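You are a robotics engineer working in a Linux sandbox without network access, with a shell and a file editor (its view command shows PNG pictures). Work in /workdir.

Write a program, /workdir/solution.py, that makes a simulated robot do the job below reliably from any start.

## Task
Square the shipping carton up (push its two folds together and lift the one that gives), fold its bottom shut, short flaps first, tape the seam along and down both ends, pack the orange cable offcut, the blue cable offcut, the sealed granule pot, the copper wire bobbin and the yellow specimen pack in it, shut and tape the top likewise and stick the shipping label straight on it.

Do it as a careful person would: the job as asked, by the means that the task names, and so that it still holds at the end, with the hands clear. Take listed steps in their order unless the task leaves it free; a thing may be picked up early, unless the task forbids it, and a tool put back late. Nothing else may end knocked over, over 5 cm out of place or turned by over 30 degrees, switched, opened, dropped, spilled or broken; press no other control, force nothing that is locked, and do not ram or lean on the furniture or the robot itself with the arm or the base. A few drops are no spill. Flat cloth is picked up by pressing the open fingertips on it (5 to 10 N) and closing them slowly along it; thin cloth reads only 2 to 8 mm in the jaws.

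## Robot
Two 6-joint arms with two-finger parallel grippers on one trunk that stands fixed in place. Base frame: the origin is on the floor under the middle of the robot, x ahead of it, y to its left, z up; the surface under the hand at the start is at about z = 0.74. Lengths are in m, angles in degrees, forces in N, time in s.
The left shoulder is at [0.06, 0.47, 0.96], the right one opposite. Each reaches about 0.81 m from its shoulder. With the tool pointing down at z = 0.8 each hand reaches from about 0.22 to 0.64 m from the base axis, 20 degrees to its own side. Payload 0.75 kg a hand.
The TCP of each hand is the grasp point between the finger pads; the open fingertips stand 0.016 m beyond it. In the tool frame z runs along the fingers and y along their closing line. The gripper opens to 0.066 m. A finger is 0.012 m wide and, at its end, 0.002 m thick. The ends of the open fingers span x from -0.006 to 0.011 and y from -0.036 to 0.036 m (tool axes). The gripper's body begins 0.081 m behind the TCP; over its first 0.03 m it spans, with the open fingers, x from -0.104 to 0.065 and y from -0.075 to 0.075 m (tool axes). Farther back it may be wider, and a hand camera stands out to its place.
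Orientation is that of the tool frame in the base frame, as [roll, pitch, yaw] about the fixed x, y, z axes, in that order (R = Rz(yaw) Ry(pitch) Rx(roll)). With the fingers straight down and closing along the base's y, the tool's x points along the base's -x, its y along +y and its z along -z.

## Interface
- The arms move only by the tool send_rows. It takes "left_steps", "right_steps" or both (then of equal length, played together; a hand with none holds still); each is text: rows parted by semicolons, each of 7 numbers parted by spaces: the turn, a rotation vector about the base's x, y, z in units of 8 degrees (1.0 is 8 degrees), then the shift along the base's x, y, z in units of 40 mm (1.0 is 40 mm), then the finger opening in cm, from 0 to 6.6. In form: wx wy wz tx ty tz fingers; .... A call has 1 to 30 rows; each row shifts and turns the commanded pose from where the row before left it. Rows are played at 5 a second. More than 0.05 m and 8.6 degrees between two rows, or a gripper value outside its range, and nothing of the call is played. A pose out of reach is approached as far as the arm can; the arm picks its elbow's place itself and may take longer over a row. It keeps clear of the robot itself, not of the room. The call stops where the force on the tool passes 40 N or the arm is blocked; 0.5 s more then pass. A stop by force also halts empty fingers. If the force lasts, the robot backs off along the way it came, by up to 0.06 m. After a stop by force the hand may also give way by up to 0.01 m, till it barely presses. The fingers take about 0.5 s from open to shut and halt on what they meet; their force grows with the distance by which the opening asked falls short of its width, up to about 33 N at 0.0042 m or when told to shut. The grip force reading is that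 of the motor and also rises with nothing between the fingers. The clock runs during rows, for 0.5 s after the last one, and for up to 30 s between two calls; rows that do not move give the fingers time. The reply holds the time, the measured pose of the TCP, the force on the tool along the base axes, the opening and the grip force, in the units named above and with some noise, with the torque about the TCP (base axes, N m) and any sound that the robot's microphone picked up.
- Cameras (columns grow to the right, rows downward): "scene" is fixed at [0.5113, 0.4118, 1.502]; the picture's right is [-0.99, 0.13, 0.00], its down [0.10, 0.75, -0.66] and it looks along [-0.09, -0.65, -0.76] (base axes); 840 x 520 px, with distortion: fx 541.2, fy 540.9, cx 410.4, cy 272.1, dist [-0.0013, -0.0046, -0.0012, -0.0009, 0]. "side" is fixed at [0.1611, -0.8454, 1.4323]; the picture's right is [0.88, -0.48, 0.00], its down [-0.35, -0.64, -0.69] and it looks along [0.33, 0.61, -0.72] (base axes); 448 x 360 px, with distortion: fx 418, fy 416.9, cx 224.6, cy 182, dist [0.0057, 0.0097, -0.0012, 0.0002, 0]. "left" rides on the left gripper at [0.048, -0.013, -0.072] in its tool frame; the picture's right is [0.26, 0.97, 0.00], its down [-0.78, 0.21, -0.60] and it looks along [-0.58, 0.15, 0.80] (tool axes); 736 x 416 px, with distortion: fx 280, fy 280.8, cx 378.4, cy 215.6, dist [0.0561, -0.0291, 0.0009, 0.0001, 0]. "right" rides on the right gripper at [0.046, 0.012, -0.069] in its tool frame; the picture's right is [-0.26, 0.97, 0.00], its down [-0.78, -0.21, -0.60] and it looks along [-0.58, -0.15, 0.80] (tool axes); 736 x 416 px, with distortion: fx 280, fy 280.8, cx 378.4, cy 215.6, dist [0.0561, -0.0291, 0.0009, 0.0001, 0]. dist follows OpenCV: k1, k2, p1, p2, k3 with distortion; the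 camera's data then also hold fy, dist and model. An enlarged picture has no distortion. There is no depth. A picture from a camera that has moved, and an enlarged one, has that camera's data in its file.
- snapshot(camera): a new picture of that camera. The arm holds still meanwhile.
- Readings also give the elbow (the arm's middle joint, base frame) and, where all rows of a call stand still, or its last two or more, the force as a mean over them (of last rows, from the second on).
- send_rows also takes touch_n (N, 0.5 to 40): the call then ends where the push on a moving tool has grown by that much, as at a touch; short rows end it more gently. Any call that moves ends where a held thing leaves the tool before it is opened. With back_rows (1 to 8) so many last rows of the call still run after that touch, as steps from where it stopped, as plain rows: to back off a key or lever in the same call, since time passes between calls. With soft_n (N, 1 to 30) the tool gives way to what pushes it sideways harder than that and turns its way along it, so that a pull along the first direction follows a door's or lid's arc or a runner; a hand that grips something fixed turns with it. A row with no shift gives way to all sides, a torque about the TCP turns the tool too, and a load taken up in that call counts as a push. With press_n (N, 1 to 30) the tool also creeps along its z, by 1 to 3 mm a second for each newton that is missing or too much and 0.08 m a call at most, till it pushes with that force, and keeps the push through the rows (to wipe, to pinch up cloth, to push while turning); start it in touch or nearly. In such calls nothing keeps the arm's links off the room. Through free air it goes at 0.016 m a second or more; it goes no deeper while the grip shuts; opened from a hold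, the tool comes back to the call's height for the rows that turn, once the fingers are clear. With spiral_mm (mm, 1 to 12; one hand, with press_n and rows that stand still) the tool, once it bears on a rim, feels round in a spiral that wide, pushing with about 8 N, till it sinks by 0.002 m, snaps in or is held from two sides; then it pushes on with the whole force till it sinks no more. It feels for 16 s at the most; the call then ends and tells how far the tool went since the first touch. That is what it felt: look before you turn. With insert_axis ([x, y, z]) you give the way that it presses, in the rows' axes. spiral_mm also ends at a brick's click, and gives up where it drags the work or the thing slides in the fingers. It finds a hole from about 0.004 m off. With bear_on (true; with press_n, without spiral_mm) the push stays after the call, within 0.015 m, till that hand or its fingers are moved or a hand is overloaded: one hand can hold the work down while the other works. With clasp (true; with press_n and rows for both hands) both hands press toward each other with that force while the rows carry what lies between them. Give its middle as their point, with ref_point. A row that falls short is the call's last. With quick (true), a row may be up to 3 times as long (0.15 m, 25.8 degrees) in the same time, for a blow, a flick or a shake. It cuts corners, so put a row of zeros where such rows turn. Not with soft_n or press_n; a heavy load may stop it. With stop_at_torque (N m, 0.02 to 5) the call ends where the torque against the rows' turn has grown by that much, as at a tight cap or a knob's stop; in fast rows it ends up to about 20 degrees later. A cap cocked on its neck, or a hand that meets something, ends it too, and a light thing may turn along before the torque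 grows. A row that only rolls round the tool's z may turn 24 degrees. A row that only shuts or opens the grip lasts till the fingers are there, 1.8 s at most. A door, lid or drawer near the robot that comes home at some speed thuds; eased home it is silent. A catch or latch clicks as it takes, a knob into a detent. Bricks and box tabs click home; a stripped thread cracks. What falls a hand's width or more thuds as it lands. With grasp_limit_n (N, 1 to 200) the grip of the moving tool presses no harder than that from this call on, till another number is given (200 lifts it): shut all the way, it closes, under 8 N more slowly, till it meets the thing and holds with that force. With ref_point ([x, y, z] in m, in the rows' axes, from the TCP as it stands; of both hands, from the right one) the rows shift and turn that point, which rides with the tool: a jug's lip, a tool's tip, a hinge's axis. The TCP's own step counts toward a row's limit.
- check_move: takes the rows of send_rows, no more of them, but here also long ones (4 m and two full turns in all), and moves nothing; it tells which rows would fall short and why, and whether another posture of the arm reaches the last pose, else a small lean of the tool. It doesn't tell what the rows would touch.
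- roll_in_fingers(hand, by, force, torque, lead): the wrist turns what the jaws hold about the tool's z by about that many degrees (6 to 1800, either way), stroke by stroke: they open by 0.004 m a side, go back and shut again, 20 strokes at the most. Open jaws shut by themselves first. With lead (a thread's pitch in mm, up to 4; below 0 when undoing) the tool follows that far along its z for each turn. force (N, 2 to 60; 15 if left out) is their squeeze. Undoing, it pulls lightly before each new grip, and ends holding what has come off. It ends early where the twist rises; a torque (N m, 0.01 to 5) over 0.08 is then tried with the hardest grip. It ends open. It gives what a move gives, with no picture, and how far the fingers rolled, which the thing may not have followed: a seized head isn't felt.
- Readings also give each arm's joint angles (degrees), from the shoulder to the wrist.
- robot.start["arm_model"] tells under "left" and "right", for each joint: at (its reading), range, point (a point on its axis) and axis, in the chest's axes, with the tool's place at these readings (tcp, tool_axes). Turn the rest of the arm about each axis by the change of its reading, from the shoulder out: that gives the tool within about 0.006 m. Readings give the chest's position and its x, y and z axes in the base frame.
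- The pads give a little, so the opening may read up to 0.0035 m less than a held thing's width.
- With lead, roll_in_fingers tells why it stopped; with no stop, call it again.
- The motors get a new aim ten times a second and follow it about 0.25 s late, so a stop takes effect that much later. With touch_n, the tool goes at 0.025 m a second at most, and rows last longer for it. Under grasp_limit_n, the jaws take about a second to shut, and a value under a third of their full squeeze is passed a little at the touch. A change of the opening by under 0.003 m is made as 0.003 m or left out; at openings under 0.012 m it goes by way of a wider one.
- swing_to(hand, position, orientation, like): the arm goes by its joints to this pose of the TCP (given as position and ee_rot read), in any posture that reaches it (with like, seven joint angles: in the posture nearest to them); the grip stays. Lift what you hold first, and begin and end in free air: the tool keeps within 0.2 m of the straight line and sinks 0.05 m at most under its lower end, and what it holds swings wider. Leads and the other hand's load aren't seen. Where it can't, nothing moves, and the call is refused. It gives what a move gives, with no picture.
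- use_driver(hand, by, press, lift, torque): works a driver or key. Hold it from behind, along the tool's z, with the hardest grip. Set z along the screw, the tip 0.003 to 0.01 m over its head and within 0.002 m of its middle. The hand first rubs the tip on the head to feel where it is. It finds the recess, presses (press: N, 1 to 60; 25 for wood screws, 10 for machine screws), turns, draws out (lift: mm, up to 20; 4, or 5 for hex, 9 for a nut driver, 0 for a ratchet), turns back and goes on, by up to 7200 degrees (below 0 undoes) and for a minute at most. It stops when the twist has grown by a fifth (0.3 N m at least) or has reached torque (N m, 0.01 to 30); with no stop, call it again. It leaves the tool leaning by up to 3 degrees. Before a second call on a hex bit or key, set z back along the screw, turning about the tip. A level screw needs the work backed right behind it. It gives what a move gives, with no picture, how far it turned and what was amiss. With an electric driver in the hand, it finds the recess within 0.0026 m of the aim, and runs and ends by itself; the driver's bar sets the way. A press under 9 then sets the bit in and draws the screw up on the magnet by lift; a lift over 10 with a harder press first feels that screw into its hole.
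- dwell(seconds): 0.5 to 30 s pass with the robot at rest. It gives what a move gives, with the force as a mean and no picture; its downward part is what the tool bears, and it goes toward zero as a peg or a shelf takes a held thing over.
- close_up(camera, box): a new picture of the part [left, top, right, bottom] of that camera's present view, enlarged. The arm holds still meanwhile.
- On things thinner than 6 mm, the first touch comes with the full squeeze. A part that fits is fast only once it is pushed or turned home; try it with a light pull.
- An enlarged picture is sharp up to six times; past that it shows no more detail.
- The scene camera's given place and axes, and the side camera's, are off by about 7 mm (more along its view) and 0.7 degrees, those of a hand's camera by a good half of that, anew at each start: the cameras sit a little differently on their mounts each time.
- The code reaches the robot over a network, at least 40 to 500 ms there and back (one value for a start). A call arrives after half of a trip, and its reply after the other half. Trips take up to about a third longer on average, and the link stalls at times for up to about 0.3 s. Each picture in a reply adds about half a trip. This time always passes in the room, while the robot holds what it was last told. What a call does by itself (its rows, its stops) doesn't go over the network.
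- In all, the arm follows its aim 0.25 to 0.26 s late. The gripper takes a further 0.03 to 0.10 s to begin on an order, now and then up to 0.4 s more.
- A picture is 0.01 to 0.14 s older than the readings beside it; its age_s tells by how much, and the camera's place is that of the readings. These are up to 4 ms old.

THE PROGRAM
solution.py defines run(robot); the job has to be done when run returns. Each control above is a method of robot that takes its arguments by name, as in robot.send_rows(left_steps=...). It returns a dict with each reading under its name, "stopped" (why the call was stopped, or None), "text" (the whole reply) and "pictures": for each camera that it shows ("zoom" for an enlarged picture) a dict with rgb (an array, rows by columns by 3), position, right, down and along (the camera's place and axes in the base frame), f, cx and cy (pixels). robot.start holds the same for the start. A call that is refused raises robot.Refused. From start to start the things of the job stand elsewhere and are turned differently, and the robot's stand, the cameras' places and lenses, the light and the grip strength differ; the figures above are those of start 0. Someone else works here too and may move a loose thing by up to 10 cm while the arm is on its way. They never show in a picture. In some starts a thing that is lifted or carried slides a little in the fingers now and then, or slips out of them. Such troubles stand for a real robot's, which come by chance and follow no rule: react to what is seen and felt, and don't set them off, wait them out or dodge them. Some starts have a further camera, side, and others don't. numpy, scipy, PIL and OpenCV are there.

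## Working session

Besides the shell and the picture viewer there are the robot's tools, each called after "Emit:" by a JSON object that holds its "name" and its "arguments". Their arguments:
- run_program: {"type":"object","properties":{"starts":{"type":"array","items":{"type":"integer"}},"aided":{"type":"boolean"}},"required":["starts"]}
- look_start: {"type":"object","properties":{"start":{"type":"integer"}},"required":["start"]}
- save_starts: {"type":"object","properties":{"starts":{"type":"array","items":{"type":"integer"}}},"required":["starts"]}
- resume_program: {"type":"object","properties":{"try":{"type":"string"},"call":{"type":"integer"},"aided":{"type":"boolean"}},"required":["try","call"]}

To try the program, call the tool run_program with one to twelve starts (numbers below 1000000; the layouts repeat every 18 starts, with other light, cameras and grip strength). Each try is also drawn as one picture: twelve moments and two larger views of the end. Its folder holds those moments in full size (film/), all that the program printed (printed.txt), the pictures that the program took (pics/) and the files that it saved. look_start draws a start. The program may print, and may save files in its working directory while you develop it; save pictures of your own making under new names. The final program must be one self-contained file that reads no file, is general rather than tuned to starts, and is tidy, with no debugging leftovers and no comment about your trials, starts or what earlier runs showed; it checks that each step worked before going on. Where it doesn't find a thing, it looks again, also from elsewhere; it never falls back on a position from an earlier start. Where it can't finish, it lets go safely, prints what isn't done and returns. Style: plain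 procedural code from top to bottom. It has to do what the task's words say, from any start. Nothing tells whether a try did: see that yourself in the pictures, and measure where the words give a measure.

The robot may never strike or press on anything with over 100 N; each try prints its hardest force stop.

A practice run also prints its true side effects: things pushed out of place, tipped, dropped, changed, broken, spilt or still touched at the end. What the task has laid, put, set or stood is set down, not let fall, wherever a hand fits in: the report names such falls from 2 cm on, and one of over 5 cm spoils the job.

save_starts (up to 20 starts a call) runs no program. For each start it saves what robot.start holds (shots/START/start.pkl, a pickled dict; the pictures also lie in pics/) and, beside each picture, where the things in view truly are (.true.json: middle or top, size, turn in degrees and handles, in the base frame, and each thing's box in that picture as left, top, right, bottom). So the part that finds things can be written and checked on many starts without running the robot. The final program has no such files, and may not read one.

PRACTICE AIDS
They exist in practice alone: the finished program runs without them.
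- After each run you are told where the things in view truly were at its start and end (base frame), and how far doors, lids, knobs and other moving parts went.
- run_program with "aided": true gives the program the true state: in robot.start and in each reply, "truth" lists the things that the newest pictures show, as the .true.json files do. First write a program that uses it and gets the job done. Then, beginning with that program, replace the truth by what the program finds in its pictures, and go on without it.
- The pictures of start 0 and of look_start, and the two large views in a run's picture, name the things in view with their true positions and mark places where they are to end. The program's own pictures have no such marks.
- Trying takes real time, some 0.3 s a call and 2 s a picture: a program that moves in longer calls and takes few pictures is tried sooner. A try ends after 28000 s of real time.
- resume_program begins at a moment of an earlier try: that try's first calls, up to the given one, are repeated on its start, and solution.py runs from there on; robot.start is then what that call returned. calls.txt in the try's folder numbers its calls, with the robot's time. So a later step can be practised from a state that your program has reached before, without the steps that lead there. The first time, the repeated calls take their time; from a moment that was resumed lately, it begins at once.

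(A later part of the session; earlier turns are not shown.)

Emit:
{"name": "run_program", "arguments": {"starts": [262,263,264,265,266,267,268,269,270,271,272,276]}}

```text
start 262: the program ran to its end; ended at 1322 s after 533 calls; force stops 0; side effects: none; picture: runs/128_start262/film.png
truly, at the start (base frame, m): shipping carton middle [0.279, -0.11, 0.742], turned -70.0 degrees; orange cable offcut middle [0.301, 0.115, 0.754], turned -6.0 degrees; shipping carton inside top [0.237, -0.125, 0.828], turned -70.0 degrees; blue cable offcut middle [0.282, 0.196, 0.752], turned -2.0 degrees; sealed granule pot middle [0.409, 0.287, 0.76], turned -14.0 degrees; copper wire bobbin middle [0.368, 0.366, 0.758], turned 136.0 degrees; yellow specimen pack middle [0.59, 0.231, 0.754], turned 167.0 degrees; shipping label middle [0.436, 0.139, 0.815], turned -85.0 degrees; shipping carton left top flap middle [0.351, -0.046, 0.749], turned to 0.0 degrees (shut 90.0, open 0.0); shipping carton front top flap middle [0.367, -0.078, 0.742], turned to 0.0 degrees (shut 90.0, open 0.0); shipping carton left wall middle [0.267, -0.077, 0.749], turned to 2.0 degrees (shut 90.0, open 0.0); shipping carton back top flap middle [0.426, -0.237, 0.752], turned to 0.0 degrees (shut 90.0, open 0.0); shipping carton left bottom flap middle [0.183, -0.108, 0.749], turned to 0.0 degrees (shut 90.0, open 0.0); label feeder middle [0.462, 0.142, 0.777], turned -85.0 degrees; shipping carton back wall middle [0.337, -0.269, 0.752], turned to 178.0 degrees (shut 90.0, open 0.0); shipping carton front bottom flap middle [0.191, -0.142, 0.742], turned to 0.0 degrees (shut 90.0, open 0.0)
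truly, at the end (base frame, m): shipping carton middle [0.421, -0.101, 0.792], turned -51.0 degrees; orange cable offcut middle [0.374, -0.105, 0.761], turned -49.0 degrees; shipping carton inside top [0.354, -0.155, 0.748], turned -51.0 degrees; blue cable offcut middle [0.298, -0.17, 0.759], turned -52.0 degrees; sealed granule pot middle [0.352, -0.157, 0.763], turned -126.0 degrees; copper wire bobbin middle [0.358, -0.159, 0.801], turned 24.0 degrees; yellow specimen pack middle [0.307, -0.103, 0.761], turned -141.0 degrees; shipping label middle [0.37, -0.11, 0.845], turned -141.0 degrees; red tape gun middle [0.431, -0.522, 0.769], turned -26.0 degrees; label feeder middle [0.461, 0.15, 0.777], turned -89.0 degrees; shipping carton right top flap middle [0.403, -0.218, 0.839], turned to 90.4 degrees (shut 90.0, open 0.0); shipping carton back top flap middle [0.321, -0.184, 0.843], turned to 89.9 degrees (shut 90.0, open 0.0); shipping carton right wall middle [0.43, -0.251, 0.792], turned to 89.0 degrees (shut 90.0, open 0.0); shipping carton back wall middle [0.287, -0.211, 0.792], turned to 91.0 degrees (shut 90.0, open 0.0)
truly, parts that move: shipping carton left top flap turns from 90 (shut) to 0 (open) degrees: 0 at the start, -27.4 to 137 on the way, 90.1 at the end; shipping carton front top flap turns from 90 (shut) to 0 (open) degrees: 0 at the start, -1.9 to 90.3 on the way, 90.3 at the end; shipping carton left wall turns from 90 (shut) to 0 (open) degrees: 2 at the start, 2 to 135 on the way, 89 at the end; shipping carton back top flap turns from 90 (shut) to 0 (open) degrees: 0 at the start, -5.3 to 90.3 on the way, 89.9 at the end; shipping carton left bottom flap turns from 90 (shut) to 0 (open) degrees: 0 at the start, -26.9 to 143.1 on the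 way, 89.7 at the end; shipping carton back wall turns from 90 (shut) to 0 (open) degrees: 178 at the start, 45 to 178 on the way, 91 at the end; shipping carton front bottom flap turns from 90 (shut) to 0 (open) degrees: 0 at the start, 0 to 90.3 on the way, 90 at the end; shipping carton right bottom flap turns from 90 (shut) to 0 (open) degrees: -0 at the start, -32.3 to 148.8 on the way, 89.7 at the end
The carton is packed, taped and labelled.

start 263: the program ran to its end; ended at 1555 s after 584 calls; force stops 0; side effects: none; picture: runs/128_start263/film.png
truly, at the start (base frame, m): shipping carton middle [0.416, -0.225, 0.742], turned -86.0 degrees; orange cable offcut middle [0.327, -0.038, 0.754], turned 175.0 degrees; shipping carton inside top [0.372, -0.228, 0.828], turned -86.0 degrees; blue cable offcut middle [0.324, 0.02, 0.752], turned -4.0 degrees; sealed granule pot middle [0.553, 0.209, 0.76], turned 15.0 degrees; copper wire bobbin middle [0.291, 0.143, 0.758], turned -104.0 degrees; yellow specimen pack middle [0.388, 0.102, 0.754], turned 77.0 degrees; shipping label middle [0.502, 0.06, 0.815], turned -113.0 degrees; shipping carton back wall middle [0.429, -0.394, 0.752], turned to 178.0 degrees (shut 90.0, open 0.0); shipping carton back top flap middle [0.523, -0.387, 0.752], turned to 0.0 degrees (shut 90.0, open 0.0); shipping carton right wall middle [0.432, -0.43, 0.745], turned to 2.0 degrees (shut 90.0, open 0.0); shipping carton back bottom flap middle [0.335, -0.402, 0.752], turned to 0.0 degrees (shut 90.0, open 0.0); shipping carton right top flap middle [0.521, -0.423, 0.745], turned to -0.0 degrees (shut 90.0, open 0.0); shipping carton front top flap middle [0.51, -0.218, 0.742], turned to 0.0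 degrees (shut 90.0, open 0.0); shipping carton left wall middle [0.414, -0.19, 0.749], turned to 2.0 degrees (shut 90.0, open 0.0); shipping carton right bottom flap middle [0.342, -0.436, 0.745], turned to -0.0 degrees (shut 90.0, open 0.0)
truly, at the end (base frame, m): shipping carton middle [0.411, -0.106, 0.792], turned -49.0 degrees; orange cable offcut middle [0.365, -0.111, 0.761], turned -49.0 degrees; shipping carton inside top [0.346, -0.163, 0.748], turned -49.0 degrees; blue cable offcut middle [0.29, -0.179, 0.759], turned 130.0 degrees; sealed granule pot middle [0.342, -0.166, 0.763], turned -94.0 degrees; copper wire bobbin middle [0.346, -0.166, 0.801], turned 145.0 degrees; yellow specimen pack middle [0.298, -0.113, 0.761], turned 42.0 degrees; shipping label middle [0.358, -0.115, 0.845], turned -139.0 degrees; red tape gun middle [0.434, -0.654, 0.769], turned 29.0 degrees; shipping carton right top flap middle [0.398, -0.223, 0.838], turned to 91.7 degrees (shut 90.0, open 0.0); shipping carton back top flap middle [0.314, -0.193, 0.843], turned to 89.9 degrees (shut 90.0, open 0.0); shipping carton back wall middle [0.281, -0.221, 0.792], turned to 90.5 degrees (shut 90.0, open 0.0); shipping carton right wall middle [0.426, -0.255, 0.792], turned to 89.5 degrees (shut 90.0, open 0.0)
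truly, parts that move: shipping carton back wall turns from 90 (shut) to 0 (open) degrees: 178 at the start, 45 to 178 on the way, 90.5 at the end; shipping carton back top flap turns from 90 (shut) to 0 (open) degrees: 0 at the start, -4.6 to 90.4 on the way, 89.9 at the end; shipping carton right wall turns from 90 (shut) to 0 (open) degrees: 2 at the start, 2 to 135 on the way, 89.5 at the end; shipping carton back bottom flap turns from 90 (shut) to 0 (open) degrees: 0 at the start, 0 to 90.4 on the way, 90 at the end; shipping carton right top flap turns from 90 (shut) to 0 (open) degrees: -0 at the start, -29.4 to 150.4 on the way, 91.7 at the end; shipping carton front top flap turns from 90 (shut) to 0 (open) degrees: 0 at the start, -4 to 90.4 on the way, 90.4 at the end; shipping carton left wall turns from 90 (shut) to 0 (open) degrees: 2 at the start, 2 to 135 on the way, 89.5 at the end; shipping carton right bottom flap turns from 90 (shut) to 0 (open) degrees: -0 at the start, -32.6 to 149.2 on the way, 89.7 at the end
The carton is packed, taped and labelled.

start 264: the program ran to its end; ended at 1421 s after 580 calls; force stops 0; side effects: none; picture: runs/128_start264/film.png
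truly, at the start (base frame, m): shipping carton middle [0.41, -0.072, 0.742], turned -80.0 degrees; orange cable offcut middle [0.327, 0.117, 0.754], turned 1.0 degrees; shipping carton inside top [0.366, -0.079, 0.828], turned -80.0 degrees; blue cable offcut middle [0.312, 0.172, 0.752], turned -3.0 degrees; sealed granule pot middle [0.27, 0.345, 0.76], turned 177.0 degrees; copper wire bobbin middle [0.368, 0.313, 0.758], turned 9.0 degrees; yellow specimen pack middle [0.452, 0.335, 0.754], turned 7.0 degrees; shipping label middle [0.462, 0.169, 0.815], turned -96.0 degrees; label feeder middle [0.488, 0.167, 0.777], turned -96.0 degrees; shipping carton left bottom flap middle [0.316, -0.052, 0.749], turned to 0.0 degrees (shut 90.0, open 0.0); shipping carton left wall middle [0.404, -0.037, 0.749], turned to 2.0 degrees (shut 90.0, open 0.0); shipping carton front bottom flap middle [0.318, -0.088, 0.742], turned to 0.0 degrees (shut 90.0, open 0.0); shipping carton left top flap middle [0.493, -0.022, 0.749], turned to 0.0 degrees (shut 90.0, open 0.0); shipping carton front top flap middle [0.503, -0.056, 0.742], turned to 0.0 degrees (shut 90.0, open 0.0); shipping carton back bottom flap middle [0.346, -0.255, 0.752], turned to 0.0 degrees (shut 90.0, open 0.0); shipping carton back wall middle [0.438, -0.239, 0.752], turned to 178.0 degrees (shut 90.0, open 0.0)
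truly, at the end (base frame, m): shipping carton middle [0.412, -0.1, 0.792], turned -48.0 degrees; orange cable offcut middle [0.367, -0.105, 0.761], turned -47.0 degrees; shipping carton inside top [0.347, -0.158, 0.748], turned -48.0 degrees; blue cable offcut middle [0.29, -0.176, 0.759], turned -48.0 degrees; sealed granule pot middle [0.347, -0.162, 0.763], turned 167.0 degrees; copper wire bobbin middle [0.349, -0.161, 0.801], turned -3.0 degrees; yellow specimen pack middle [0.297, -0.103, 0.761], turned 43.0 degrees; shipping label middle [0.363, -0.112, 0.845], turned -140.0 degrees; red tape gun middle [0.5, -0.489, 0.769], turned 10.0 degrees; label feeder middle [0.488, 0.167, 0.777], turned -96.0 degrees; shipping carton right top flap middle [0.4, -0.218, 0.839], turned to 90.5 degrees (shut 90.0, open 0.0); shipping carton back top flap middle [0.317, -0.19, 0.843], turned to 89.9 degrees (shut 90.0, open 0.0); shipping carton back wall middle [0.285, -0.219, 0.792], turned to 91.1 degrees (shut 90.0, open 0.0); shipping carton right wall middle [0.43, -0.25, 0.792], turned to 88.9 degrees (shut 90.0, open 0.0)
truly, parts that move: shipping carton left bottom flap turns from 90 (shut) to 0 (open) degrees: 0 at the start, -29 to 143.8 on the way, 89.7 at the end; shipping carton left wall turns from 90 (shut) to 0 (open) degrees: 2 at the start, 2 to 135 on the way, 88.9 at the end; shipping carton front bottom flap turns from 90 (shut) to 0 (open) degrees: 0 at the start, 0 to 90.3 on the way, 90 at the end; shipping carton left top flap turns from 90 (shut) to 0 (open) degrees: 0 at the start, -24.7 to 137 on the way, 90.1 at the end; shipping carton front top flap turns from 90 (shut) to 0 (open) degrees: 0 at the start, -1.7 to 90.3 on the way, 90.3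 at the end; shipping carton back bottom flap turns from 90 (shut) to 0 (open) degrees: 0 at the start, 0 to 90.3 on the way, 90 at the end; shipping carton back wall turns from 90 (shut) to 0 (open) degrees: 178 at the start, 45 to 178 on the way, 91.1 at the end; shipping carton back top flap turns from 90 (shut) to 0 (open) degrees: 0 at the start, -7 to 90.3 on the way, 89.9 at the end
The carton is packed, taped and labelled.

start 265: the program ran to its end; ended at 1492 s after 602 calls; force stops 0; side effects: none; picture: runs/128_start265/film.png
truly, at the start (base frame, m): shipping carton middle [0.252, -0.233, 0.742], turned -84.0 degrees; orange cable offcut middle [0.283, -0.049, 0.754], turned 163.0 degrees; shipping carton inside top [0.208, -0.237, 0.828], turned -84.0 degrees; blue cable offcut middle [0.274, 0.023, 0.752], turned -3.0 degrees; sealed granule pot middle [0.345, 0.084, 0.76], turned -93.0 degrees; copper wire bobbin middle [0.372, 0.156, 0.758], turned 124.0 degrees; yellow specimen pack middle [0.521, 0.168, 0.754], turned 126.0 degrees; shipping label middle [0.481, 0.005, 0.815], turned -105.0 degrees; leaflet middle [0.601, -0.331, 0.873], turned -88.0 degrees; shipping carton front top flap middle [0.346, -0.224, 0.742], turned to 0.0 degrees (shut 90.0, open 0.0); shipping carton back top flap middle [0.362, -0.393, 0.752], turned to 0.0 degrees (shut 90.0, open 0.0); shipping carton left top flap middle [0.338, -0.189, 0.749], turned to 0.0 degrees (shut 90.0, open 0.0); label feeder middle [0.506, -0.001, 0.777], turned -105.0 degrees; shipping carton right top flap middle [0.362, -0.428, 0.745], turned to -0.0 degrees (shut 90.0, open 0.0); shipping carton back wall middle [0.269, -0.402, 0.752], turned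 to 178.0 degrees (shut 90.0, open 0.0); shipping carton left wall middle [0.249, -0.198, 0.749], turned to 2.0 degrees (shut 90.0, open 0.0)
truly, at the end (base frame, m): shipping carton middle [0.396, -0.149, 0.792], turned -61.0 degrees; orange cable offcut middle [0.349, -0.144, 0.761], turned 120.0 degrees; shipping carton inside top [0.32, -0.191, 0.748], turned -61.0 degrees; blue cable offcut middle [0.26, -0.194, 0.759], turned -64.0 degrees; sealed granule pot middle [0.315, -0.193, 0.763], turned 158.0 degrees; copper wire bobbin middle [0.321, -0.191, 0.801], turned -1.0 degrees; yellow specimen pack middle [0.285, -0.13, 0.761], turned -151.0 degrees; shipping label middle [0.343, -0.147, 0.845], turned -154.0 degrees; red tape gun middle [0.41, -0.671, 0.769], turned -9.0 degrees; shipping carton right top flap middle [0.357, -0.261, 0.839], turned to 90.6 degrees (shut 90.0, open 0.0); shipping carton right wall middle [0.378, -0.299, 0.792], turned to 89.4 degrees (shut 90.0, open 0.0); shipping carton back top flap middle [0.282, -0.213, 0.843], turned to 89.9 degrees (shut 90.0, open 0.0); shipping carton back wall middle [0.244, -0.234, 0.792], turned to 90.6 degrees (shut 90.0, open 0.0)
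truly, parts that move: shipping carton front top flap turns from 90 (shut) to 0 (open) degrees: 0 at the start, -0.8 to 90.3 on the way, 90.3 at the end; shipping carton back top flap turns from 90 (shut) to 0 (open) degrees: 0 at the start, -4.6 to 90.3 on the way, 89.9 at the end; shipping carton left top flap turns from 90 (shut) to 0 (open) degrees: 0 at the start, -25.2 to 137.1 on the way, 90.2 at the end; shipping carton right top flap turns from 90 (shut) to 0 (open) degrees: -0 at the start, -29.7 to 148 on the way, 90.6 at the end; shipping carton back wall turns from 90 (shut) to 0 (open) degrees: 178 at the start, 45 to 178 on the way, 90.6 at the end; shipping carton left wall turns from 90 (shut) to 0 (open) degrees: 2 at the start, 2 to 135 on the way, 89.4 at the end; shipping carton back bottom flap turns from 90 (shut) to 0 (open) degrees: 0 at the start, -0.2 to 90.3 on the way, 90 at the end; shipping carton front bottom flap turns from 90 (shut) to 0 (open) degrees: 0 at the start, 0 to 90.3 on the way, 90 at the end
The carton is packed, taped and labelled.

start 266: the program ran to its end; ended at 1297 s after 567 calls; force stops 0; side effects: none; picture: runs/128_start266/film.png
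truly, at the start (base frame, m): shipping carton middle [0.44, -0.215, 0.742], turned -90.0 degrees; orange cable offcut middle [0.375, -0.04, 0.754], turned 0.0 degrees; shipping carton inside top [0.395, -0.215, 0.828], turned -90.0 degrees; blue cable offcut middle [0.375, 0.02, 0.752], turned 0.0 degrees; sealed granule pot middle [0.378, 0.122, 0.76], turned 159.0 degrees; copper wire bobbin middle [0.504, 0.208, 0.758], turned 161.0 degrees; yellow specimen pack middle [0.51, 0.115, 0.754], turned -90.0 degrees; shipping label middle [0.56, 0.0, 0.815], turned -90.0 degrees; shipping carton left bottom flap middle [0.35, -0.18, 0.749], turned to 0.0 degrees (shut 90.0, open 0.0); shipping carton front bottom flap middle [0.346, -0.215, 0.742], turned to 0.0 degrees (shut 90.0, open 0.0); shipping carton left wall middle [0.44, -0.18, 0.749], turned to 2.0 degrees (shut 90.0, open 0.0); shipping carton back bottom flap middle [0.346, -0.385, 0.752], turned to 0.0 degrees (shut 90.0, open 0.0); shipping carton left top flap middle [0.53, -0.18, 0.749], turned to 0.0 degrees (shut 90.0, open 0.0); shipping carton back wall middle [0.44, -0.385, 0.752], turned to 178.0 degrees (shut 90.0, open 0.0); shipping carton front top flap middle [0.534, -0.215, 0.742], turned to 0.0 degrees (shut 90.0, open 0.0); shipping carton right bottom flap middle [0.35, -0.42, 0.745], turned to -0.0 degrees (shut 90.0, open 0.0)
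truly, at the end (base frame, m): shipping carton middle [0.442, -0.102, 0.792], turned -51.0 degrees; orange cable offcut middle [0.4, -0.105, 0.761], turned -51.0 degrees; shipping carton inside top [0.374, -0.157, 0.748], turned -51.0 degrees; blue cable offcut middle [0.32, -0.173, 0.759], turned -51.0 degrees; sealed granule pot middle [0.376, -0.161, 0.763], turned 49.0 degrees; copper wire bobbin middle [0.376, -0.161, 0.801], turned 53.0 degrees; yellow specimen pack middle [0.329, -0.103, 0.761], turned -140.0 degrees; shipping label middle [0.388, -0.111, 0.845], turned -143.0 degrees; red tape gun middle [0.457, -0.632, 0.769], turned 10.0 degrees; shipping carton right top flap middle [0.424, -0.218, 0.839], turned to 90.4 degrees (shut 90.0, open 0.0); shipping carton back top flap middle [0.34, -0.184, 0.843], turned to 90.0 degrees (shut 90.0, open 0.0)
truly, parts that move: shipping carton left bottom flap turns from 90 (shut) to 0 (open) degrees: 0 at the start, -27.4 to 144.6 on the way, 89.7 at the end; shipping carton front bottom flap turns from 90 (shut) to 0 (open) degrees: 0 at the start, 0 to 90.3 on the way, 90 at the end; shipping carton left wall turns from 90 (shut) to 0 (open) degrees: 2 at the start, 2 to 135 on the way, 89.7 at the end; shipping carton back bottom flap turns from 90 (shut) to 0 (open) degrees: 0 at the start, 0 to 90.3 on the way, 90 at the end; shipping carton left top flap turns from 90 (shut) to 0 (open) degrees: 0 at the start, -26.7 to 137 on the way, 90.1 at the end; shipping carton back wall turns from 90 (shut) to 0 (open) degrees: 178 at the start, 45 to 178 on the way, 90.3 at the end; shipping carton front top flap turns from 90 (shut) to 0 (open) degrees: 0 at the start, -3.2 to 90.3 on the way, 90.3 at the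 end; shipping carton right bottom flap turns from 90 (shut) to 0 (open) degrees: -0 at the start, -33 to 149.1 on the way, 89.7 at the end
The carton is packed, taped and labelled.

start 267: the program ran to its end; ended at 1400 s after 605 calls; force stops 0; side effects: none; picture: runs/128_start267/film.png
truly, at the start (base frame, m): shipping carton middle [0.36, -0.29, 0.742], turned -74.0 degrees; orange cable offcut middle [0.427, -0.047, 0.754], turned 128.0 degrees; shipping carton inside top [0.317, -0.302, 0.828], turned -74.0 degrees; blue cable offcut middle [0.447, 0.18, 0.752], turned 139.0 degrees; sealed granule pot middle [0.41, 0.07, 0.76], turned -81.0 degrees; copper wire bobbin middle [0.314, 0.13, 0.758], turned 86.0 degrees; yellow specimen pack middle [0.528, 0.076, 0.754], turned -81.0 degrees; shipping label middle [0.604, -0.094, 0.815], turned -70.0 degrees; shipping carton back wall middle [0.408, -0.453, 0.752], turned to 178.0 degrees (shut 90.0, open 0.0); shipping carton back top flap middle [0.498, -0.426, 0.752], turned to 0.0 degrees (shut 90.0, open 0.0); shipping carton right wall middle [0.418, -0.487, 0.745], turned to 2.0 degrees (shut 90.0, open 0.0); shipping carton back bottom flap middle [0.318, -0.479, 0.752], turned to 0.0 degrees (shut 90.0, open 0.0); shipping carton right top flap middle [0.504, -0.461, 0.745], turned to -0.0 degrees (shut 90.0, open 0.0); shipping carton right bottom flap middle [0.331, -0.512, 0.745], turned to -0.0 degrees (shut 90.0, open 0.0); shipping carton left wall middle [0.35, -0.256, 0.749], turned to 2.0 degrees (shut 90.0, open 0.0); shipping carton front top flap middle [0.45, -0.263, 0.742], turned to 0.0 degrees (shut 90.0, open 0.0)
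truly, at the end (base frame, m): shipping carton middle [0.476, -0.123, 0.792], turned -65.0 degrees; orange cable offcut middle [0.426, -0.129, 0.761], turned 116.0 degrees; shipping carton inside top [0.397, -0.16, 0.748], turned -65.0 degrees; blue cable offcut middle [0.323, -0.172, 0.759], turned 115.0 degrees; sealed granule pot middle [0.401, -0.16, 0.763], turned -174.0 degrees; copper wire bobbin middle [0.37, -0.194, 0.779], turned -12.0 degrees; yellow specimen pack middle [0.363, -0.103, 0.761], turned 24.0 degrees; shipping label middle [0.372, -0.107, 0.845], turned -141.0 degrees; shipping carton right top flap middle [0.431, -0.232, 0.839], turned to 90.6 degrees (shut 90.0, open 0.0); shipping carton right wall middle [0.45, -0.271, 0.792], turned to 89.7 degrees (shut 90.0, open 0.0)
truly, parts that move: shipping carton back wall turns from 90 (shut) to 0 (open) degrees: 178 at the start, 45 to 178 on the way, 90.3 at the end; shipping carton back top flap turns from 90 (shut) to 0 (open) degrees: 0 at the start, -0.3 to 90.3 on the way, 90.3 at the end; shipping carton right wall turns from 90 (shut) to 0 (open) degrees: 2 at the start, 2 to 135 on the way, 89.7 at the end; shipping carton back bottom flap turns from 90 (shut) to 0 (open) degrees: 0 at the start, -0.1 to 90.3 on the way, 90 at the end; shipping carton right top flap turns from 90 (shut) to 0 (open) degrees: -0 at the start, -31.6 to 149.2 on the way, 90.6 at the end; shipping carton right bottom flap turns from 90 (shut) to 0 (open) degrees: -0 at the start, -32.6 to 149.3 on the way, 89.7 at the end; shipping carton left wall turns from 90 (shut) to 0 (open) degrees: 2 at the start, 2 to 135 on the way, 89.7 at the end; shipping carton front top flap turns from 90 (shut) to 0 (open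) degrees: 0 at the start, -0.9 to 90.3 on the way, 90.3 at the end
Stopped, since the label does not lie straight on the carton. Not done: label it.

start 268: the program ran to its end; ended at 1530 s after 610 calls; force stops 0; side effects: none; picture: runs/128_start268/film.png
truly, at the start (base frame, m): shipping carton middle [0.44, -0.218, 0.742], turned -87.0 degrees; orange cable offcut middle [0.407, -0.047, 0.754], turned -12.0 degrees; shipping carton inside top [0.395, -0.22, 0.828], turned -87.0 degrees; blue cable offcut middle [0.409, 0.024, 0.752], turned 2.0 degrees; sealed granule pot middle [0.503, 0.194, 0.76], turned 69.0 degrees; copper wire bobbin middle [0.434, 0.096, 0.758], turned -79.0 degrees; yellow specimen pack middle [0.318, 0.114, 0.754], turned -62.0 degrees; shipping label middle [0.571, 0.021, 0.815], turned -56.0 degrees; shipping carton left bottom flap middle [0.348, -0.187, 0.749], turned to 0.0 degrees (shut 90.0, open 0.0); shipping carton front bottom flap middle [0.346, -0.223, 0.742], turned to 0.0 degrees (shut 90.0, open 0.0); shipping carton left wall middle [0.438, -0.183, 0.749], turned to 2.0 degrees (shut 90.0, open 0.0); shipping carton left top flap middle [0.528, -0.179, 0.749], turned to 0.0 degrees (shut 90.0, open 0.0); shipping carton back bottom flap middle [0.353, -0.392, 0.752], turned to 0.0 degrees (shut 90.0, open 0.0); shipping carton front top flap middle [0.533, -0.214, 0.742], turned to 0.0 degrees (shut 90.0, open 0.0); shipping carton back wall middle [0.447, -0.388, 0.752], turned to 178.0 degrees (shut 90.0, open 0.0); shipping carton right bottom flap middle [0.359, -0.427, 0.745], turned to -0.0 degrees (shut 90.0, open 0.0)
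truly, at the end (base frame, m): shipping carton middle [0.43, -0.101, 0.792], turned -48.0 degrees; orange cable offcut middle [0.385, -0.105, 0.761], turned -48.0 degrees; shipping carton inside top [0.366, -0.159, 0.748], turned -48.0 degrees; blue cable offcut middle [0.307, -0.176, 0.759], turned -47.0 degrees; sealed granule pot middle [0.364, -0.164, 0.763], turned -11.0 degrees; copper wire bobbin middle [0.363, -0.164, 0.801], turned -159.0 degrees; yellow specimen pack middle [0.313, -0.11, 0.761], turned 42.0 degrees; shipping label middle [0.377, -0.114, 0.845], turned -139.0 degrees; shipping carton right top flap middle [0.419, -0.219, 0.838], turned to 91.2 degrees (shut 90.0, open 0.0); shipping carton back top flap middle [0.335, -0.19, 0.843], turned to 89.9 degrees (shut 90.0, open 0.0); shipping carton back wall middle [0.303, -0.219, 0.792], turned to 90.8 degrees (shut 90.0, open 0.0)
truly, parts that move: shipping carton left bottom flap turns from 90 (shut) to 0 (open) degrees: 0 at the start, -28.4 to 144.6 on the way, 89.7 at the end; shipping carton front bottom flap turns from 90 (shut) to 0 (open) degrees: 0 at the start, 0 to 90.3 on the way, 90 at the end; shipping carton left wall turns from 90 (shut) to 0 (open) degrees: 2 at the start, 2 to 135 on the way, 89.2 at the end; shipping carton left top flap turns from 90 (shut) to 0 (open) degrees: 0 at the start, -25.2 to 137 on the way, 90.4 at the end; shipping carton back bottom flap turns from 90 (shut) to 0 (open) degrees: 0 at the start, 0 to 90.3 on the way, 90 at the end; shipping carton front top flap turns from 90 (shut) to 0 (open) degrees: 0 at the start, -3.4 to 90.4 on the way, 90.3 at the end; shipping carton back wall turns from 90 (shut) to 0 (open) degrees: 178 at the start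, 45 to 178 on the way, 90.8 at the end; shipping carton right bottom flap turns from 90 (shut) to 0 (open) degrees: -0 at the start, -34.1 to 145.3 on the way, 89.7 at the end
The carton is packed, taped and labelled.

start 269: the program ran to its end; ended at 1295 s after 560 calls; force stops 0; side effects: none; picture: runs/128_start269/film.png
truly, at the start (base frame, m): shipping carton middle [0.369, -0.126, 0.742], turned -79.0 degrees; orange cable offcut middle [0.389, 0.077, 0.754], turned -3.0 degrees; shipping carton inside top [0.325, -0.135, 0.828], turned -79.0 degrees; blue cable offcut middle [0.464, 0.33, 0.752], turned 93.0 degrees; sealed granule pot middle [0.389, 0.289, 0.76], turned -93.0 degrees; copper wire bobbin middle [0.39, 0.17, 0.758], turned -122.0 degrees; yellow specimen pack middle [0.638, 0.244, 0.754], turned -143.0 degrees; shipping label middle [0.56, 0.08, 0.815], turned -98.0 degrees; shipping carton left bottom flap middle [0.274, -0.109, 0.749], turned to 0.0 degrees (shut 90.0, open 0.0); shipping carton left wall middle [0.362, -0.092, 0.749], turned to 2.0 degrees (shut 90.0, open 0.0); shipping carton front bottom flap middle [0.277, -0.145, 0.742], turned to 0.0 degrees (shut 90.0, open 0.0); shipping carton left top flap middle [0.45, -0.074, 0.749], turned to 0.0 degrees (shut 90.0, open 0.0); shipping carton front top flap middle [0.461, -0.107, 0.742], turned to 0.0 degrees (shut 90.0, open 0.0); label feeder middle [0.586, 0.077, 0.777], turned -98.0 degrees; shipping carton back bottom flap middle [0.311, -0.311, 0.752], turned to 0.0 degrees (shut 90.0, open 0.0); shipping carton back wall middle [0.402, -0.292, 0.752], turned to 178.0 degrees (shut 90.0, open 0.0)
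truly, at the end (base frame, m): shipping carton middle [0.433, -0.099, 0.792], turned -49.0 degrees; orange cable offcut middle [0.388, -0.103, 0.761], turned -49.0 degrees; shipping carton inside top [0.367, -0.156, 0.748], turned -49.0 degrees; blue cable offcut middle [0.31, -0.169, 0.759], turned -48.0 degrees; sealed granule pot middle [0.37, -0.16, 0.763], turned 154.0 degrees; copper wire bobbin middle [0.367, -0.159, 0.801], turned 156.0 degrees; yellow specimen pack middle [0.321, -0.1, 0.761], turned 41.0 degrees; shipping label middle [0.384, -0.111, 0.845], turned -142.0 degrees; red tape gun middle [0.531, -0.513, 0.769], turned 21.0 degrees; shipping carton right top flap middle [0.419, -0.216, 0.839], turned to 90.3 degrees (shut 90.0, open 0.0); shipping carton back top flap middle [0.336, -0.186, 0.843], turned to 89.9 degrees (shut 90.0, open 0.0); shipping carton back wall middle [0.303, -0.214, 0.792], turned to 90.7 degrees (shut 90.0, open 0.0)
truly, parts that move: shipping carton left bottom flap turns from 90 (shut) to 0 (open) degrees: 0 at the start, -28.2 to 143.5 on the way, 89.7 at the end; shipping carton left wall turns from 90 (shut) to 0 (open) degrees: 2 at the start, 2 to 135 on the way, 89.3 at the end; shipping carton front bottom flap turns from 90 (shut) to 0 (open) degrees: 0 at the start, 0 to 90.3 on the way, 90 at the end; shipping carton left top flap turns from 90 (shut) to 0 (open) degrees: 0 at the start, -27.9 to 137 on the way, 90.1 at the end; shipping carton front top flap turns from 90 (shut) to 0 (open) degrees: 0 at the start, -1.5 to 90.3 on the way, 90.3 at the end; shipping carton back bottom flap turns from 90 (shut) to 0 (open) degrees: 0 at the start, 0 to 90.3 on the way, 90 at the end; shipping carton back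 wall turns from 90 (shut) to 0 (open) degrees: 178 at the start, 45 to 178 on the way, 90.7 at the end; shipping carton back top flap turns from 90 (shut) to 0 (open) degrees: 0 at the start, -11.7 to 90.3 on the way, 89.9 at the end
The carton is packed, taped and labelled.

start 270: the program ran to its end; ended at 1469 s after 616 calls; force stops 0; side effects: none; picture: runs/128_start270/film.png
truly, at the start (base frame, m): shipping carton middle [0.481, -0.288, 0.742], turned -113.0 degrees; orange cable offcut middle [0.377, -0.091, 0.754], turned 2.0 degrees; shipping carton inside top [0.44, -0.271, 0.828], turned -113.0 degrees; blue cable offcut middle [0.392, -0.041, 0.752], turned 3.0 degrees; sealed granule pot middle [0.384, 0.129, 0.76], turned 117.0 degrees; copper wire bobbin middle [0.349, 0.033, 0.758], turned -153.0 degrees; yellow specimen pack middle [0.56, 0.094, 0.754], turned -129.0 degrees; shipping label middle [0.56, -0.05, 0.815], turned -90.0 degrees; shipping carton left bottom flap middle [0.412, -0.221, 0.749], turned to 0.0 degrees (shut 90.0, open 0.0); shipping carton front bottom flap middle [0.395, -0.252, 0.742], turned to 0.0 degrees (shut 90.0, open 0.0); shipping carton back bottom flap middle [0.329, -0.409, 0.752], turned to 0.0 degrees (shut 90.0, open 0.0); shipping carton left wall middle [0.495, -0.256, 0.749], turned to 2.0 degrees (shut 90.0, open 0.0); shipping carton right bottom flap middle [0.319, -0.442, 0.745], turned to -0.0 degrees (shut 90.0, open 0.0); shipping carton back wall middle [0.415, -0.445, 0.752], turned to 178.0 degrees (shut 90.0, open 0.0); shipping carton left top flap middle [0.578, -0.291, 0.749], turned to 0.0 degrees (shut 90.0, open 0.0); shipping carton front top flap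 middle [0.568, -0.325, 0.742], turned to 0.0 degrees (shut 90.0, open 0.0)
truly, at the end (base frame, m): shipping carton middle [0.44, -0.108, 0.792], turned -49.0 degrees; orange cable offcut middle [0.398, -0.113, 0.761], turned -49.0 degrees; shipping carton inside top [0.374, -0.165, 0.748], turned -49.0 degrees; blue cable offcut middle [0.32, -0.181, 0.759], turned 130.0 degrees; sealed granule pot middle [0.376, -0.171, 0.763], turned 7.0 degrees; copper wire bobbin middle [0.376, -0.17, 0.801], turned 96.0 degrees; yellow specimen pack middle [0.329, -0.112, 0.761], turned 41.0 degrees; shipping label middle [0.392, -0.121, 0.845], turned -141.0 degrees; red tape gun middle [0.459, -0.726, 0.769], turned 17.0 degrees; shipping carton back top flap middle [0.342, -0.194, 0.843], turned to 89.9 degrees (shut 90.0, open 0.0); shipping carton right top flap middle [0.426, -0.225, 0.838], turned to 91.3 degrees (shut 90.0, open 0.0); shipping carton back wall middle [0.309, -0.222, 0.792], turned to 90.5 degrees (shut 90.0, open 0.0)
truly, parts that move: shipping carton left bottom flap turns from 90 (shut) to 0 (open) degrees: 0 at the start, -27.7 to 144.8 on the way, 89.7 at the end; shipping carton front bottom flap turns from 90 (shut) to 0 (open) degrees: 0 at the start, 0 to 90.3 on the way, 90 at the end; shipping carton back bottom flap turns from 90 (shut) to 0 (open) degrees: 0 at the start, 0 to 90.3 on the way, 90 at the end; shipping carton left wall turns from 90 (shut) to 0 (open) degrees: 2 at the start, 2 to 135 on the way, 89.5 at the end; shipping carton right bottom flap turns from 90 (shut) to 0 (open) degrees: -0 at the start, -34.2 to 147.6 on the way, 89.7 at the end; shipping carton back wall turns from 90 (shut) to 0 (open) degrees: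 178 at the start, 45 to 178 on the way, 90.5 at the end; shipping carton left top flap turns from 90 (shut) to 0 (open) degrees: 0 at the start, -23.8 to 137.1 on the way, 90.3 at the end; shipping carton front top flap turns from 90 (shut) to 0 (open) degrees: 0 at the start, -1.6 to 90.4 on the way, 90.3 at the end
The carton is packed, taped and labelled.

start 271: the program ran to its end; ended at 1486 s after 621 calls; force stops 0; side effects: none; picture: runs/128_start271/film.png
truly, at the start (base frame, m): shipping carton middle [0.389, -0.181, 0.742], turned -105.0 degrees; orange cable offcut middle [0.298, 0.011, 0.754], turned 7.0 degrees; shipping carton inside top [0.346, -0.169, 0.828], turned -105.0 degrees; blue cable offcut middle [0.325, 0.07, 0.752], turned 0.0 degrees; sealed granule pot middle [0.375, 0.131, 0.76], turned -124.0 degrees; copper wire bobbin middle [0.285, 0.27, 0.758], turned 134.0 degrees; yellow specimen pack middle [0.433, 0.266, 0.754], turned -154.0 degrees; shipping label middle [0.55, 0.076, 0.815], turned -113.0 degrees; shipping carton left bottom flap middle [0.312, -0.123, 0.749], turned to 0.0 degrees (shut 90.0, open 0.0); shipping carton front bottom flap middle [0.298, -0.156, 0.742], turned to 0.0 degrees (shut 90.0, open 0.0); shipping carton left wall middle [0.398, -0.147, 0.749], turned to 2.0 degrees (shut 90.0, open 0.0); shipping carton left top flap middle [0.485, -0.171, 0.749], turned to 0.0 degrees (shut 90.0, open 0.0); shipping carton front top flap middle [0.479, -0.206, 0.742], turned to 0.0 degrees (shut 90.0, open 0.0); shipping carton back bottom flap middle [0.253, -0.32, 0.752], turned to 0.0 degrees (shut 90.0, open 0.0); shipping carton back wall middle [0.344, -0.345, 0.752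], turned to 178.0 degrees (shut 90.0, open 0.0); label feeder middle [0.574, 0.066, 0.777], turned -113.0 degrees
truly, at the end (base frame, m): shipping carton middle [0.406, -0.108, 0.792], turned -49.0 degrees; orange cable offcut middle [0.364, -0.109, 0.761], turned -50.0 degrees; shipping carton inside top [0.34, -0.165, 0.748], turned -49.0 degrees; blue cable offcut middle [0.281, -0.178, 0.759], turned -51.0 degrees; sealed granule pot middle [0.345, -0.169, 0.763], turned 125.0 degrees; copper wire bobbin middle [0.342, -0.168, 0.801], turned 22.0 degrees; yellow specimen pack middle [0.295, -0.107, 0.761], turned 40.0 degrees; shipping label middle [0.354, -0.118, 0.845], turned -141.0 degrees; red tape gun middle [0.465, -0.596, 0.769], turned 30.0 degrees; shipping carton right top flap middle [0.392, -0.226, 0.838], turned to 91.2 degrees (shut 90.0, open 0.0); shipping carton back top flap middle [0.309, -0.196, 0.843], turned to 89.9 degrees (shut 90.0, open 0.0); shipping carton back wall middle [0.276, -0.224, 0.792], turned to 91.1 degrees (shut 90.0, open 0.0); shipping carton right wall middle [0.421, -0.258, 0.792], turned to 88.9 degrees (shut 90.0, open 0.0)
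truly, parts that move: shipping carton left bottom flap turns from 90 (shut) to 0 (open) degrees: 0 at the start, -29.5 to 144.2 on the way, 89.7 at the end; shipping carton front bottom flap turns from 90 (shut) to 0 (open) degrees: 0 at the start, 0 to 90.3 on the way, 90 at the end; shipping carton left wall turns from 90 (shut) to 0 (open) degrees: 2 at the start, 2 to 135 on the way, 88.9 at the end; shipping carton left top flap turns from 90 (shut) to 0 (open) degrees: 0 at the start, -25 to 137 on the way, 90.1 at the end; shipping carton front top flap turns from 90 (shut) to 0 (open) degrees: 0 at the start, -1.7 to 90.3 on the way, 90.3 at the end; shipping carton back bottom flap turns from 90 (shut) to 0 (open) degrees: 0 at the start, 0 to 90.3 on the way, 90 at the end; shipping carton back wall turns from 90 (shut) to 0 (open) degrees: 178 at the start, 45 to 178 on the way, 91.1 at the end; shipping carton back top flap turns from 90 (shut) to 0 (open) degrees: 0 at the start, -5.8 to 90.3 on the way, 89.9 at the end
The carton is packed, taped and labelled.

start 272: the program ran to its end; ended at 1410 s after 558 calls; force stops 0; side effects: none; picture: runs/128_start272/film.png
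truly, at the start (base frame, m): shipping carton middle [0.476, -0.221, 0.742], turned -99.0 degrees; orange cable offcut middle [0.349, -0.041, 0.754], turned 7.0 degrees; shipping carton inside top [0.432, -0.214, 0.828], turned -99.0 degrees; blue cable offcut middle [0.353, 0.02, 0.752], turned 5.0 degrees; sealed granule pot middle [0.468, 0.098, 0.76], turned 3.0 degrees; copper wire bobbin middle [0.467, 0.171, 0.758], turned 147.0 degrees; yellow specimen pack middle [0.343, 0.176, 0.754], turned 54.0 degrees; shipping label middle [0.567, 0.013, 0.815], turned -97.0 degrees; shipping carton left bottom flap middle [0.392, -0.172, 0.749], turned to 0.0 degrees (shut 90.0, open 0.0); shipping carton front bottom flap middle [0.383, -0.206, 0.742], turned to 0.0 degrees (shut 90.0, open 0.0); shipping carton left wall middle [0.481, -0.186, 0.749], turned to 2.0 degrees (shut 90.0, open 0.0); shipping carton back bottom flap middle [0.357, -0.374, 0.752], turned to 0.0 degrees (shut 90.0, open 0.0); shipping carton right bottom flap middle [0.355, -0.409, 0.745], turned to -0.0 degrees (shut 90.0, open 0.0); shipping carton back wall middle [0.449, -0.389, 0.752], turned to 178.0 degrees (shut 90.0, open 0.0); shipping carton left top flap middle [0.57, -0.2, 0.749], turned to 0.0 degrees (shut 90.0, open 0.0); shipping carton front top flap middle [0.568, -0.235, 0.742], turned to 0.0 degrees (shut 90.0, open 0.0)
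truly, at the end (base frame, m): shipping carton middle [0.431, -0.094, 0.792], turned -48.0 degrees; orange cable offcut middle [0.384, -0.1, 0.761], turned -48.0 degrees; shipping carton inside top [0.367, -0.152, 0.748], turned -48.0 degrees; blue cable offcut middle [0.309, -0.172, 0.759], turned -49.0 degrees; sealed granule pot middle [0.365, -0.155, 0.763], turned -101.0 degrees; copper wire bobbin middle [0.365, -0.153, 0.801], turned 31.0 degrees; yellow specimen pack middle [0.313, -0.104, 0.761], turned 43.0 degrees; shipping label middle [0.379, -0.107, 0.845], turned -138.0 degrees; red tape gun middle [0.534, -0.596, 0.769], turned 4.0 degrees; shipping carton back top flap middle [0.335, -0.182, 0.843], turned to 89.9 degrees (shut 90.0, open 0.0); shipping carton right top flap middle [0.42, -0.211, 0.838], turned to 91.4 degrees (shut 90.0, open 0.0); shipping carton back wall middle [0.303, -0.211, 0.792], turned to 90.4 degrees (shut 90.0, open 0.0)
truly, parts that move: shipping carton left bottom flap turns from 90 (shut) to 0 (open) degrees: 0 at the start, -29.6 to 144.3 on the way, 89.7 at the end; shipping carton front bottom flap turns from 90 (shut) to 0 (open) degrees: 0 at the start, 0 to 90.3 on the way, 90 at the end; shipping carton left wall turns from 90 (shut) to 0 (open) degrees: 2 at the start, 2 to 135 on the way, 89.6 at the end; shipping carton back bottom flap turns from 90 (shut) to 0 (open) degrees: 0 at the start, 0 to 90.3 on the way, 90 at the end; shipping carton right bottom flap turns from 90 (shut) to 0 (open) degrees: -0 at the start, -32.6 to 146.4 on the way, 89.7 at the end; shipping carton back wall turns from 90 (shut) to 0 (open) degrees: 178 at the start, 45 to 178 on the way, 90.4 at the end; shipping carton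 left top flap turns from 90 (shut) to 0 (open) degrees: 0 at the start, -27.9 to 137 on the way, 90.2 at the end; shipping carton front top flap turns from 90 (shut) to 0 (open) degrees: 0 at the start, -3.1 to 90.3 on the way, 90.3 at the end
The carton is packed, taped and labelled.

start 276: the program ran to its end; ended at 1544 s after 629 calls; force stops 0; side effects: none; picture: runs/128_start276/film.png
truly, at the start (base frame, m): shipping carton middle [0.44, -0.115, 0.742], turned -90.0 degrees; orange cable offcut middle [0.373, 0.044, 0.754], turned 6.0 degrees; shipping carton inside top [0.395, -0.115, 0.828], turned -90.0 degrees; blue cable offcut middle [0.484, 0.292, 0.752], turned 167.0 degrees; sealed granule pot middle [0.31, 0.147, 0.76], turned -115.0 degrees; copper wire bobbin middle [0.416, 0.216, 0.758], turned 125.0 degrees; yellow specimen pack middle [0.455, 0.121, 0.754], turned -104.0 degrees; shipping label middle [0.56, 0.1, 0.815], turned -90.0 degrees; shipping carton left bottom flap middle [0.35, -0.08, 0.749], turned to 0.0 degrees (shut 90.0, open 0.0); shipping carton front bottom flap middle [0.346, -0.115, 0.742], turned to 0.0 degrees (shut 90.0, open 0.0); shipping carton left wall middle [0.44, -0.08, 0.749], turned to 2.0 degrees (shut 90.0, open 0.0); shipping carton back bottom flap middle [0.346, -0.285, 0.752], turned to 0.0 degrees (shut 90.0, open 0.0); shipping carton back wall middle [0.44, -0.285, 0.752], turned to 178.0 degrees (shut 90.0, open 0.0); shipping carton right bottom flap middle [0.35, -0.32, 0.745], turned to -0.0 degrees (shut 90.0, open 0.0); shipping carton left top flap middle [0.53, -0.08, 0.749], turned to 0.0 degrees (shut 90.0, open 0.0); shipping carton front top flap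 middle [0.534, -0.115, 0.742], turned to 0.0 degrees (shut 90.0, open 0.0)
truly, at the end (base frame, m): shipping carton middle [0.437, -0.098, 0.792], turned -49.0 degrees; orange cable offcut middle [0.388, -0.104, 0.761], turned 130.0 degrees; shipping carton inside top [0.371, -0.155, 0.748], turned -49.0 degrees; blue cable offcut middle [0.312, -0.173, 0.759], turned 127.0 degrees; sealed granule pot middle [0.366, -0.162, 0.763], turned 136.0 degrees; copper wire bobbin middle [0.368, -0.16, 0.801], turned 49.0 degrees; yellow specimen pack middle [0.322, -0.099, 0.761], turned 41.0 degrees; shipping label middle [0.391, -0.108, 0.845], turned -137.0 degrees; red tape gun middle [0.468, -0.531, 0.769], turned 12.0 degrees; shipping carton right top flap middle [0.422, -0.215, 0.839], turned to 90.8 degrees (shut 90.0, open 0.0); shipping carton back top flap middle [0.338, -0.184, 0.843], turned to 89.9 degrees (shut 90.0, open 0.0); shipping carton back wall middle [0.305, -0.212, 0.792], turned to 90.3 degrees (shut 90.0, open 0.0)
truly, parts that move: shipping carton left bottom flap turns from 90 (shut) to 0 (open) degrees: 0 at the start, -28.1 to 144.7 on the way, 89.7 at the end; shipping carton front bottom flap turns from 90 (shut) to 0 (open) degrees: 0 at the start, 0 to 90.3 on the way, 90 at the end; shipping carton left wall turns from 90 (shut) to 0 (open) degrees: 2 at the start, 2 to 135 on the way, 89.7 at the end; shipping carton back bottom flap turns from 90 (shut) to 0 (open) degrees: 0 at the start, 0 to 90.3 on the way, 90 at the end; shipping carton back wall turns from 90 (shut) to 0 (open) degrees: 178 at the start, 45 to 178 on the way, 90.3 at the end; shipping carton right bottom flap turns from 90 (shut) to 0 (open) degrees: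 -0 at the start, -33.2 to 147.7 on the way, 89.7 at the end; shipping carton left top flap turns from 90 (shut) to 0 (open) degrees: 0 at the start, -27.8 to 137 on the way, 90.2 at the end; shipping carton front top flap turns from 90 (shut) to 0 (open) degrees: 0 at the start, -2.5 to 90.4 on the way, 90.3 at the end
The carton is packed, taped and labelled.
```

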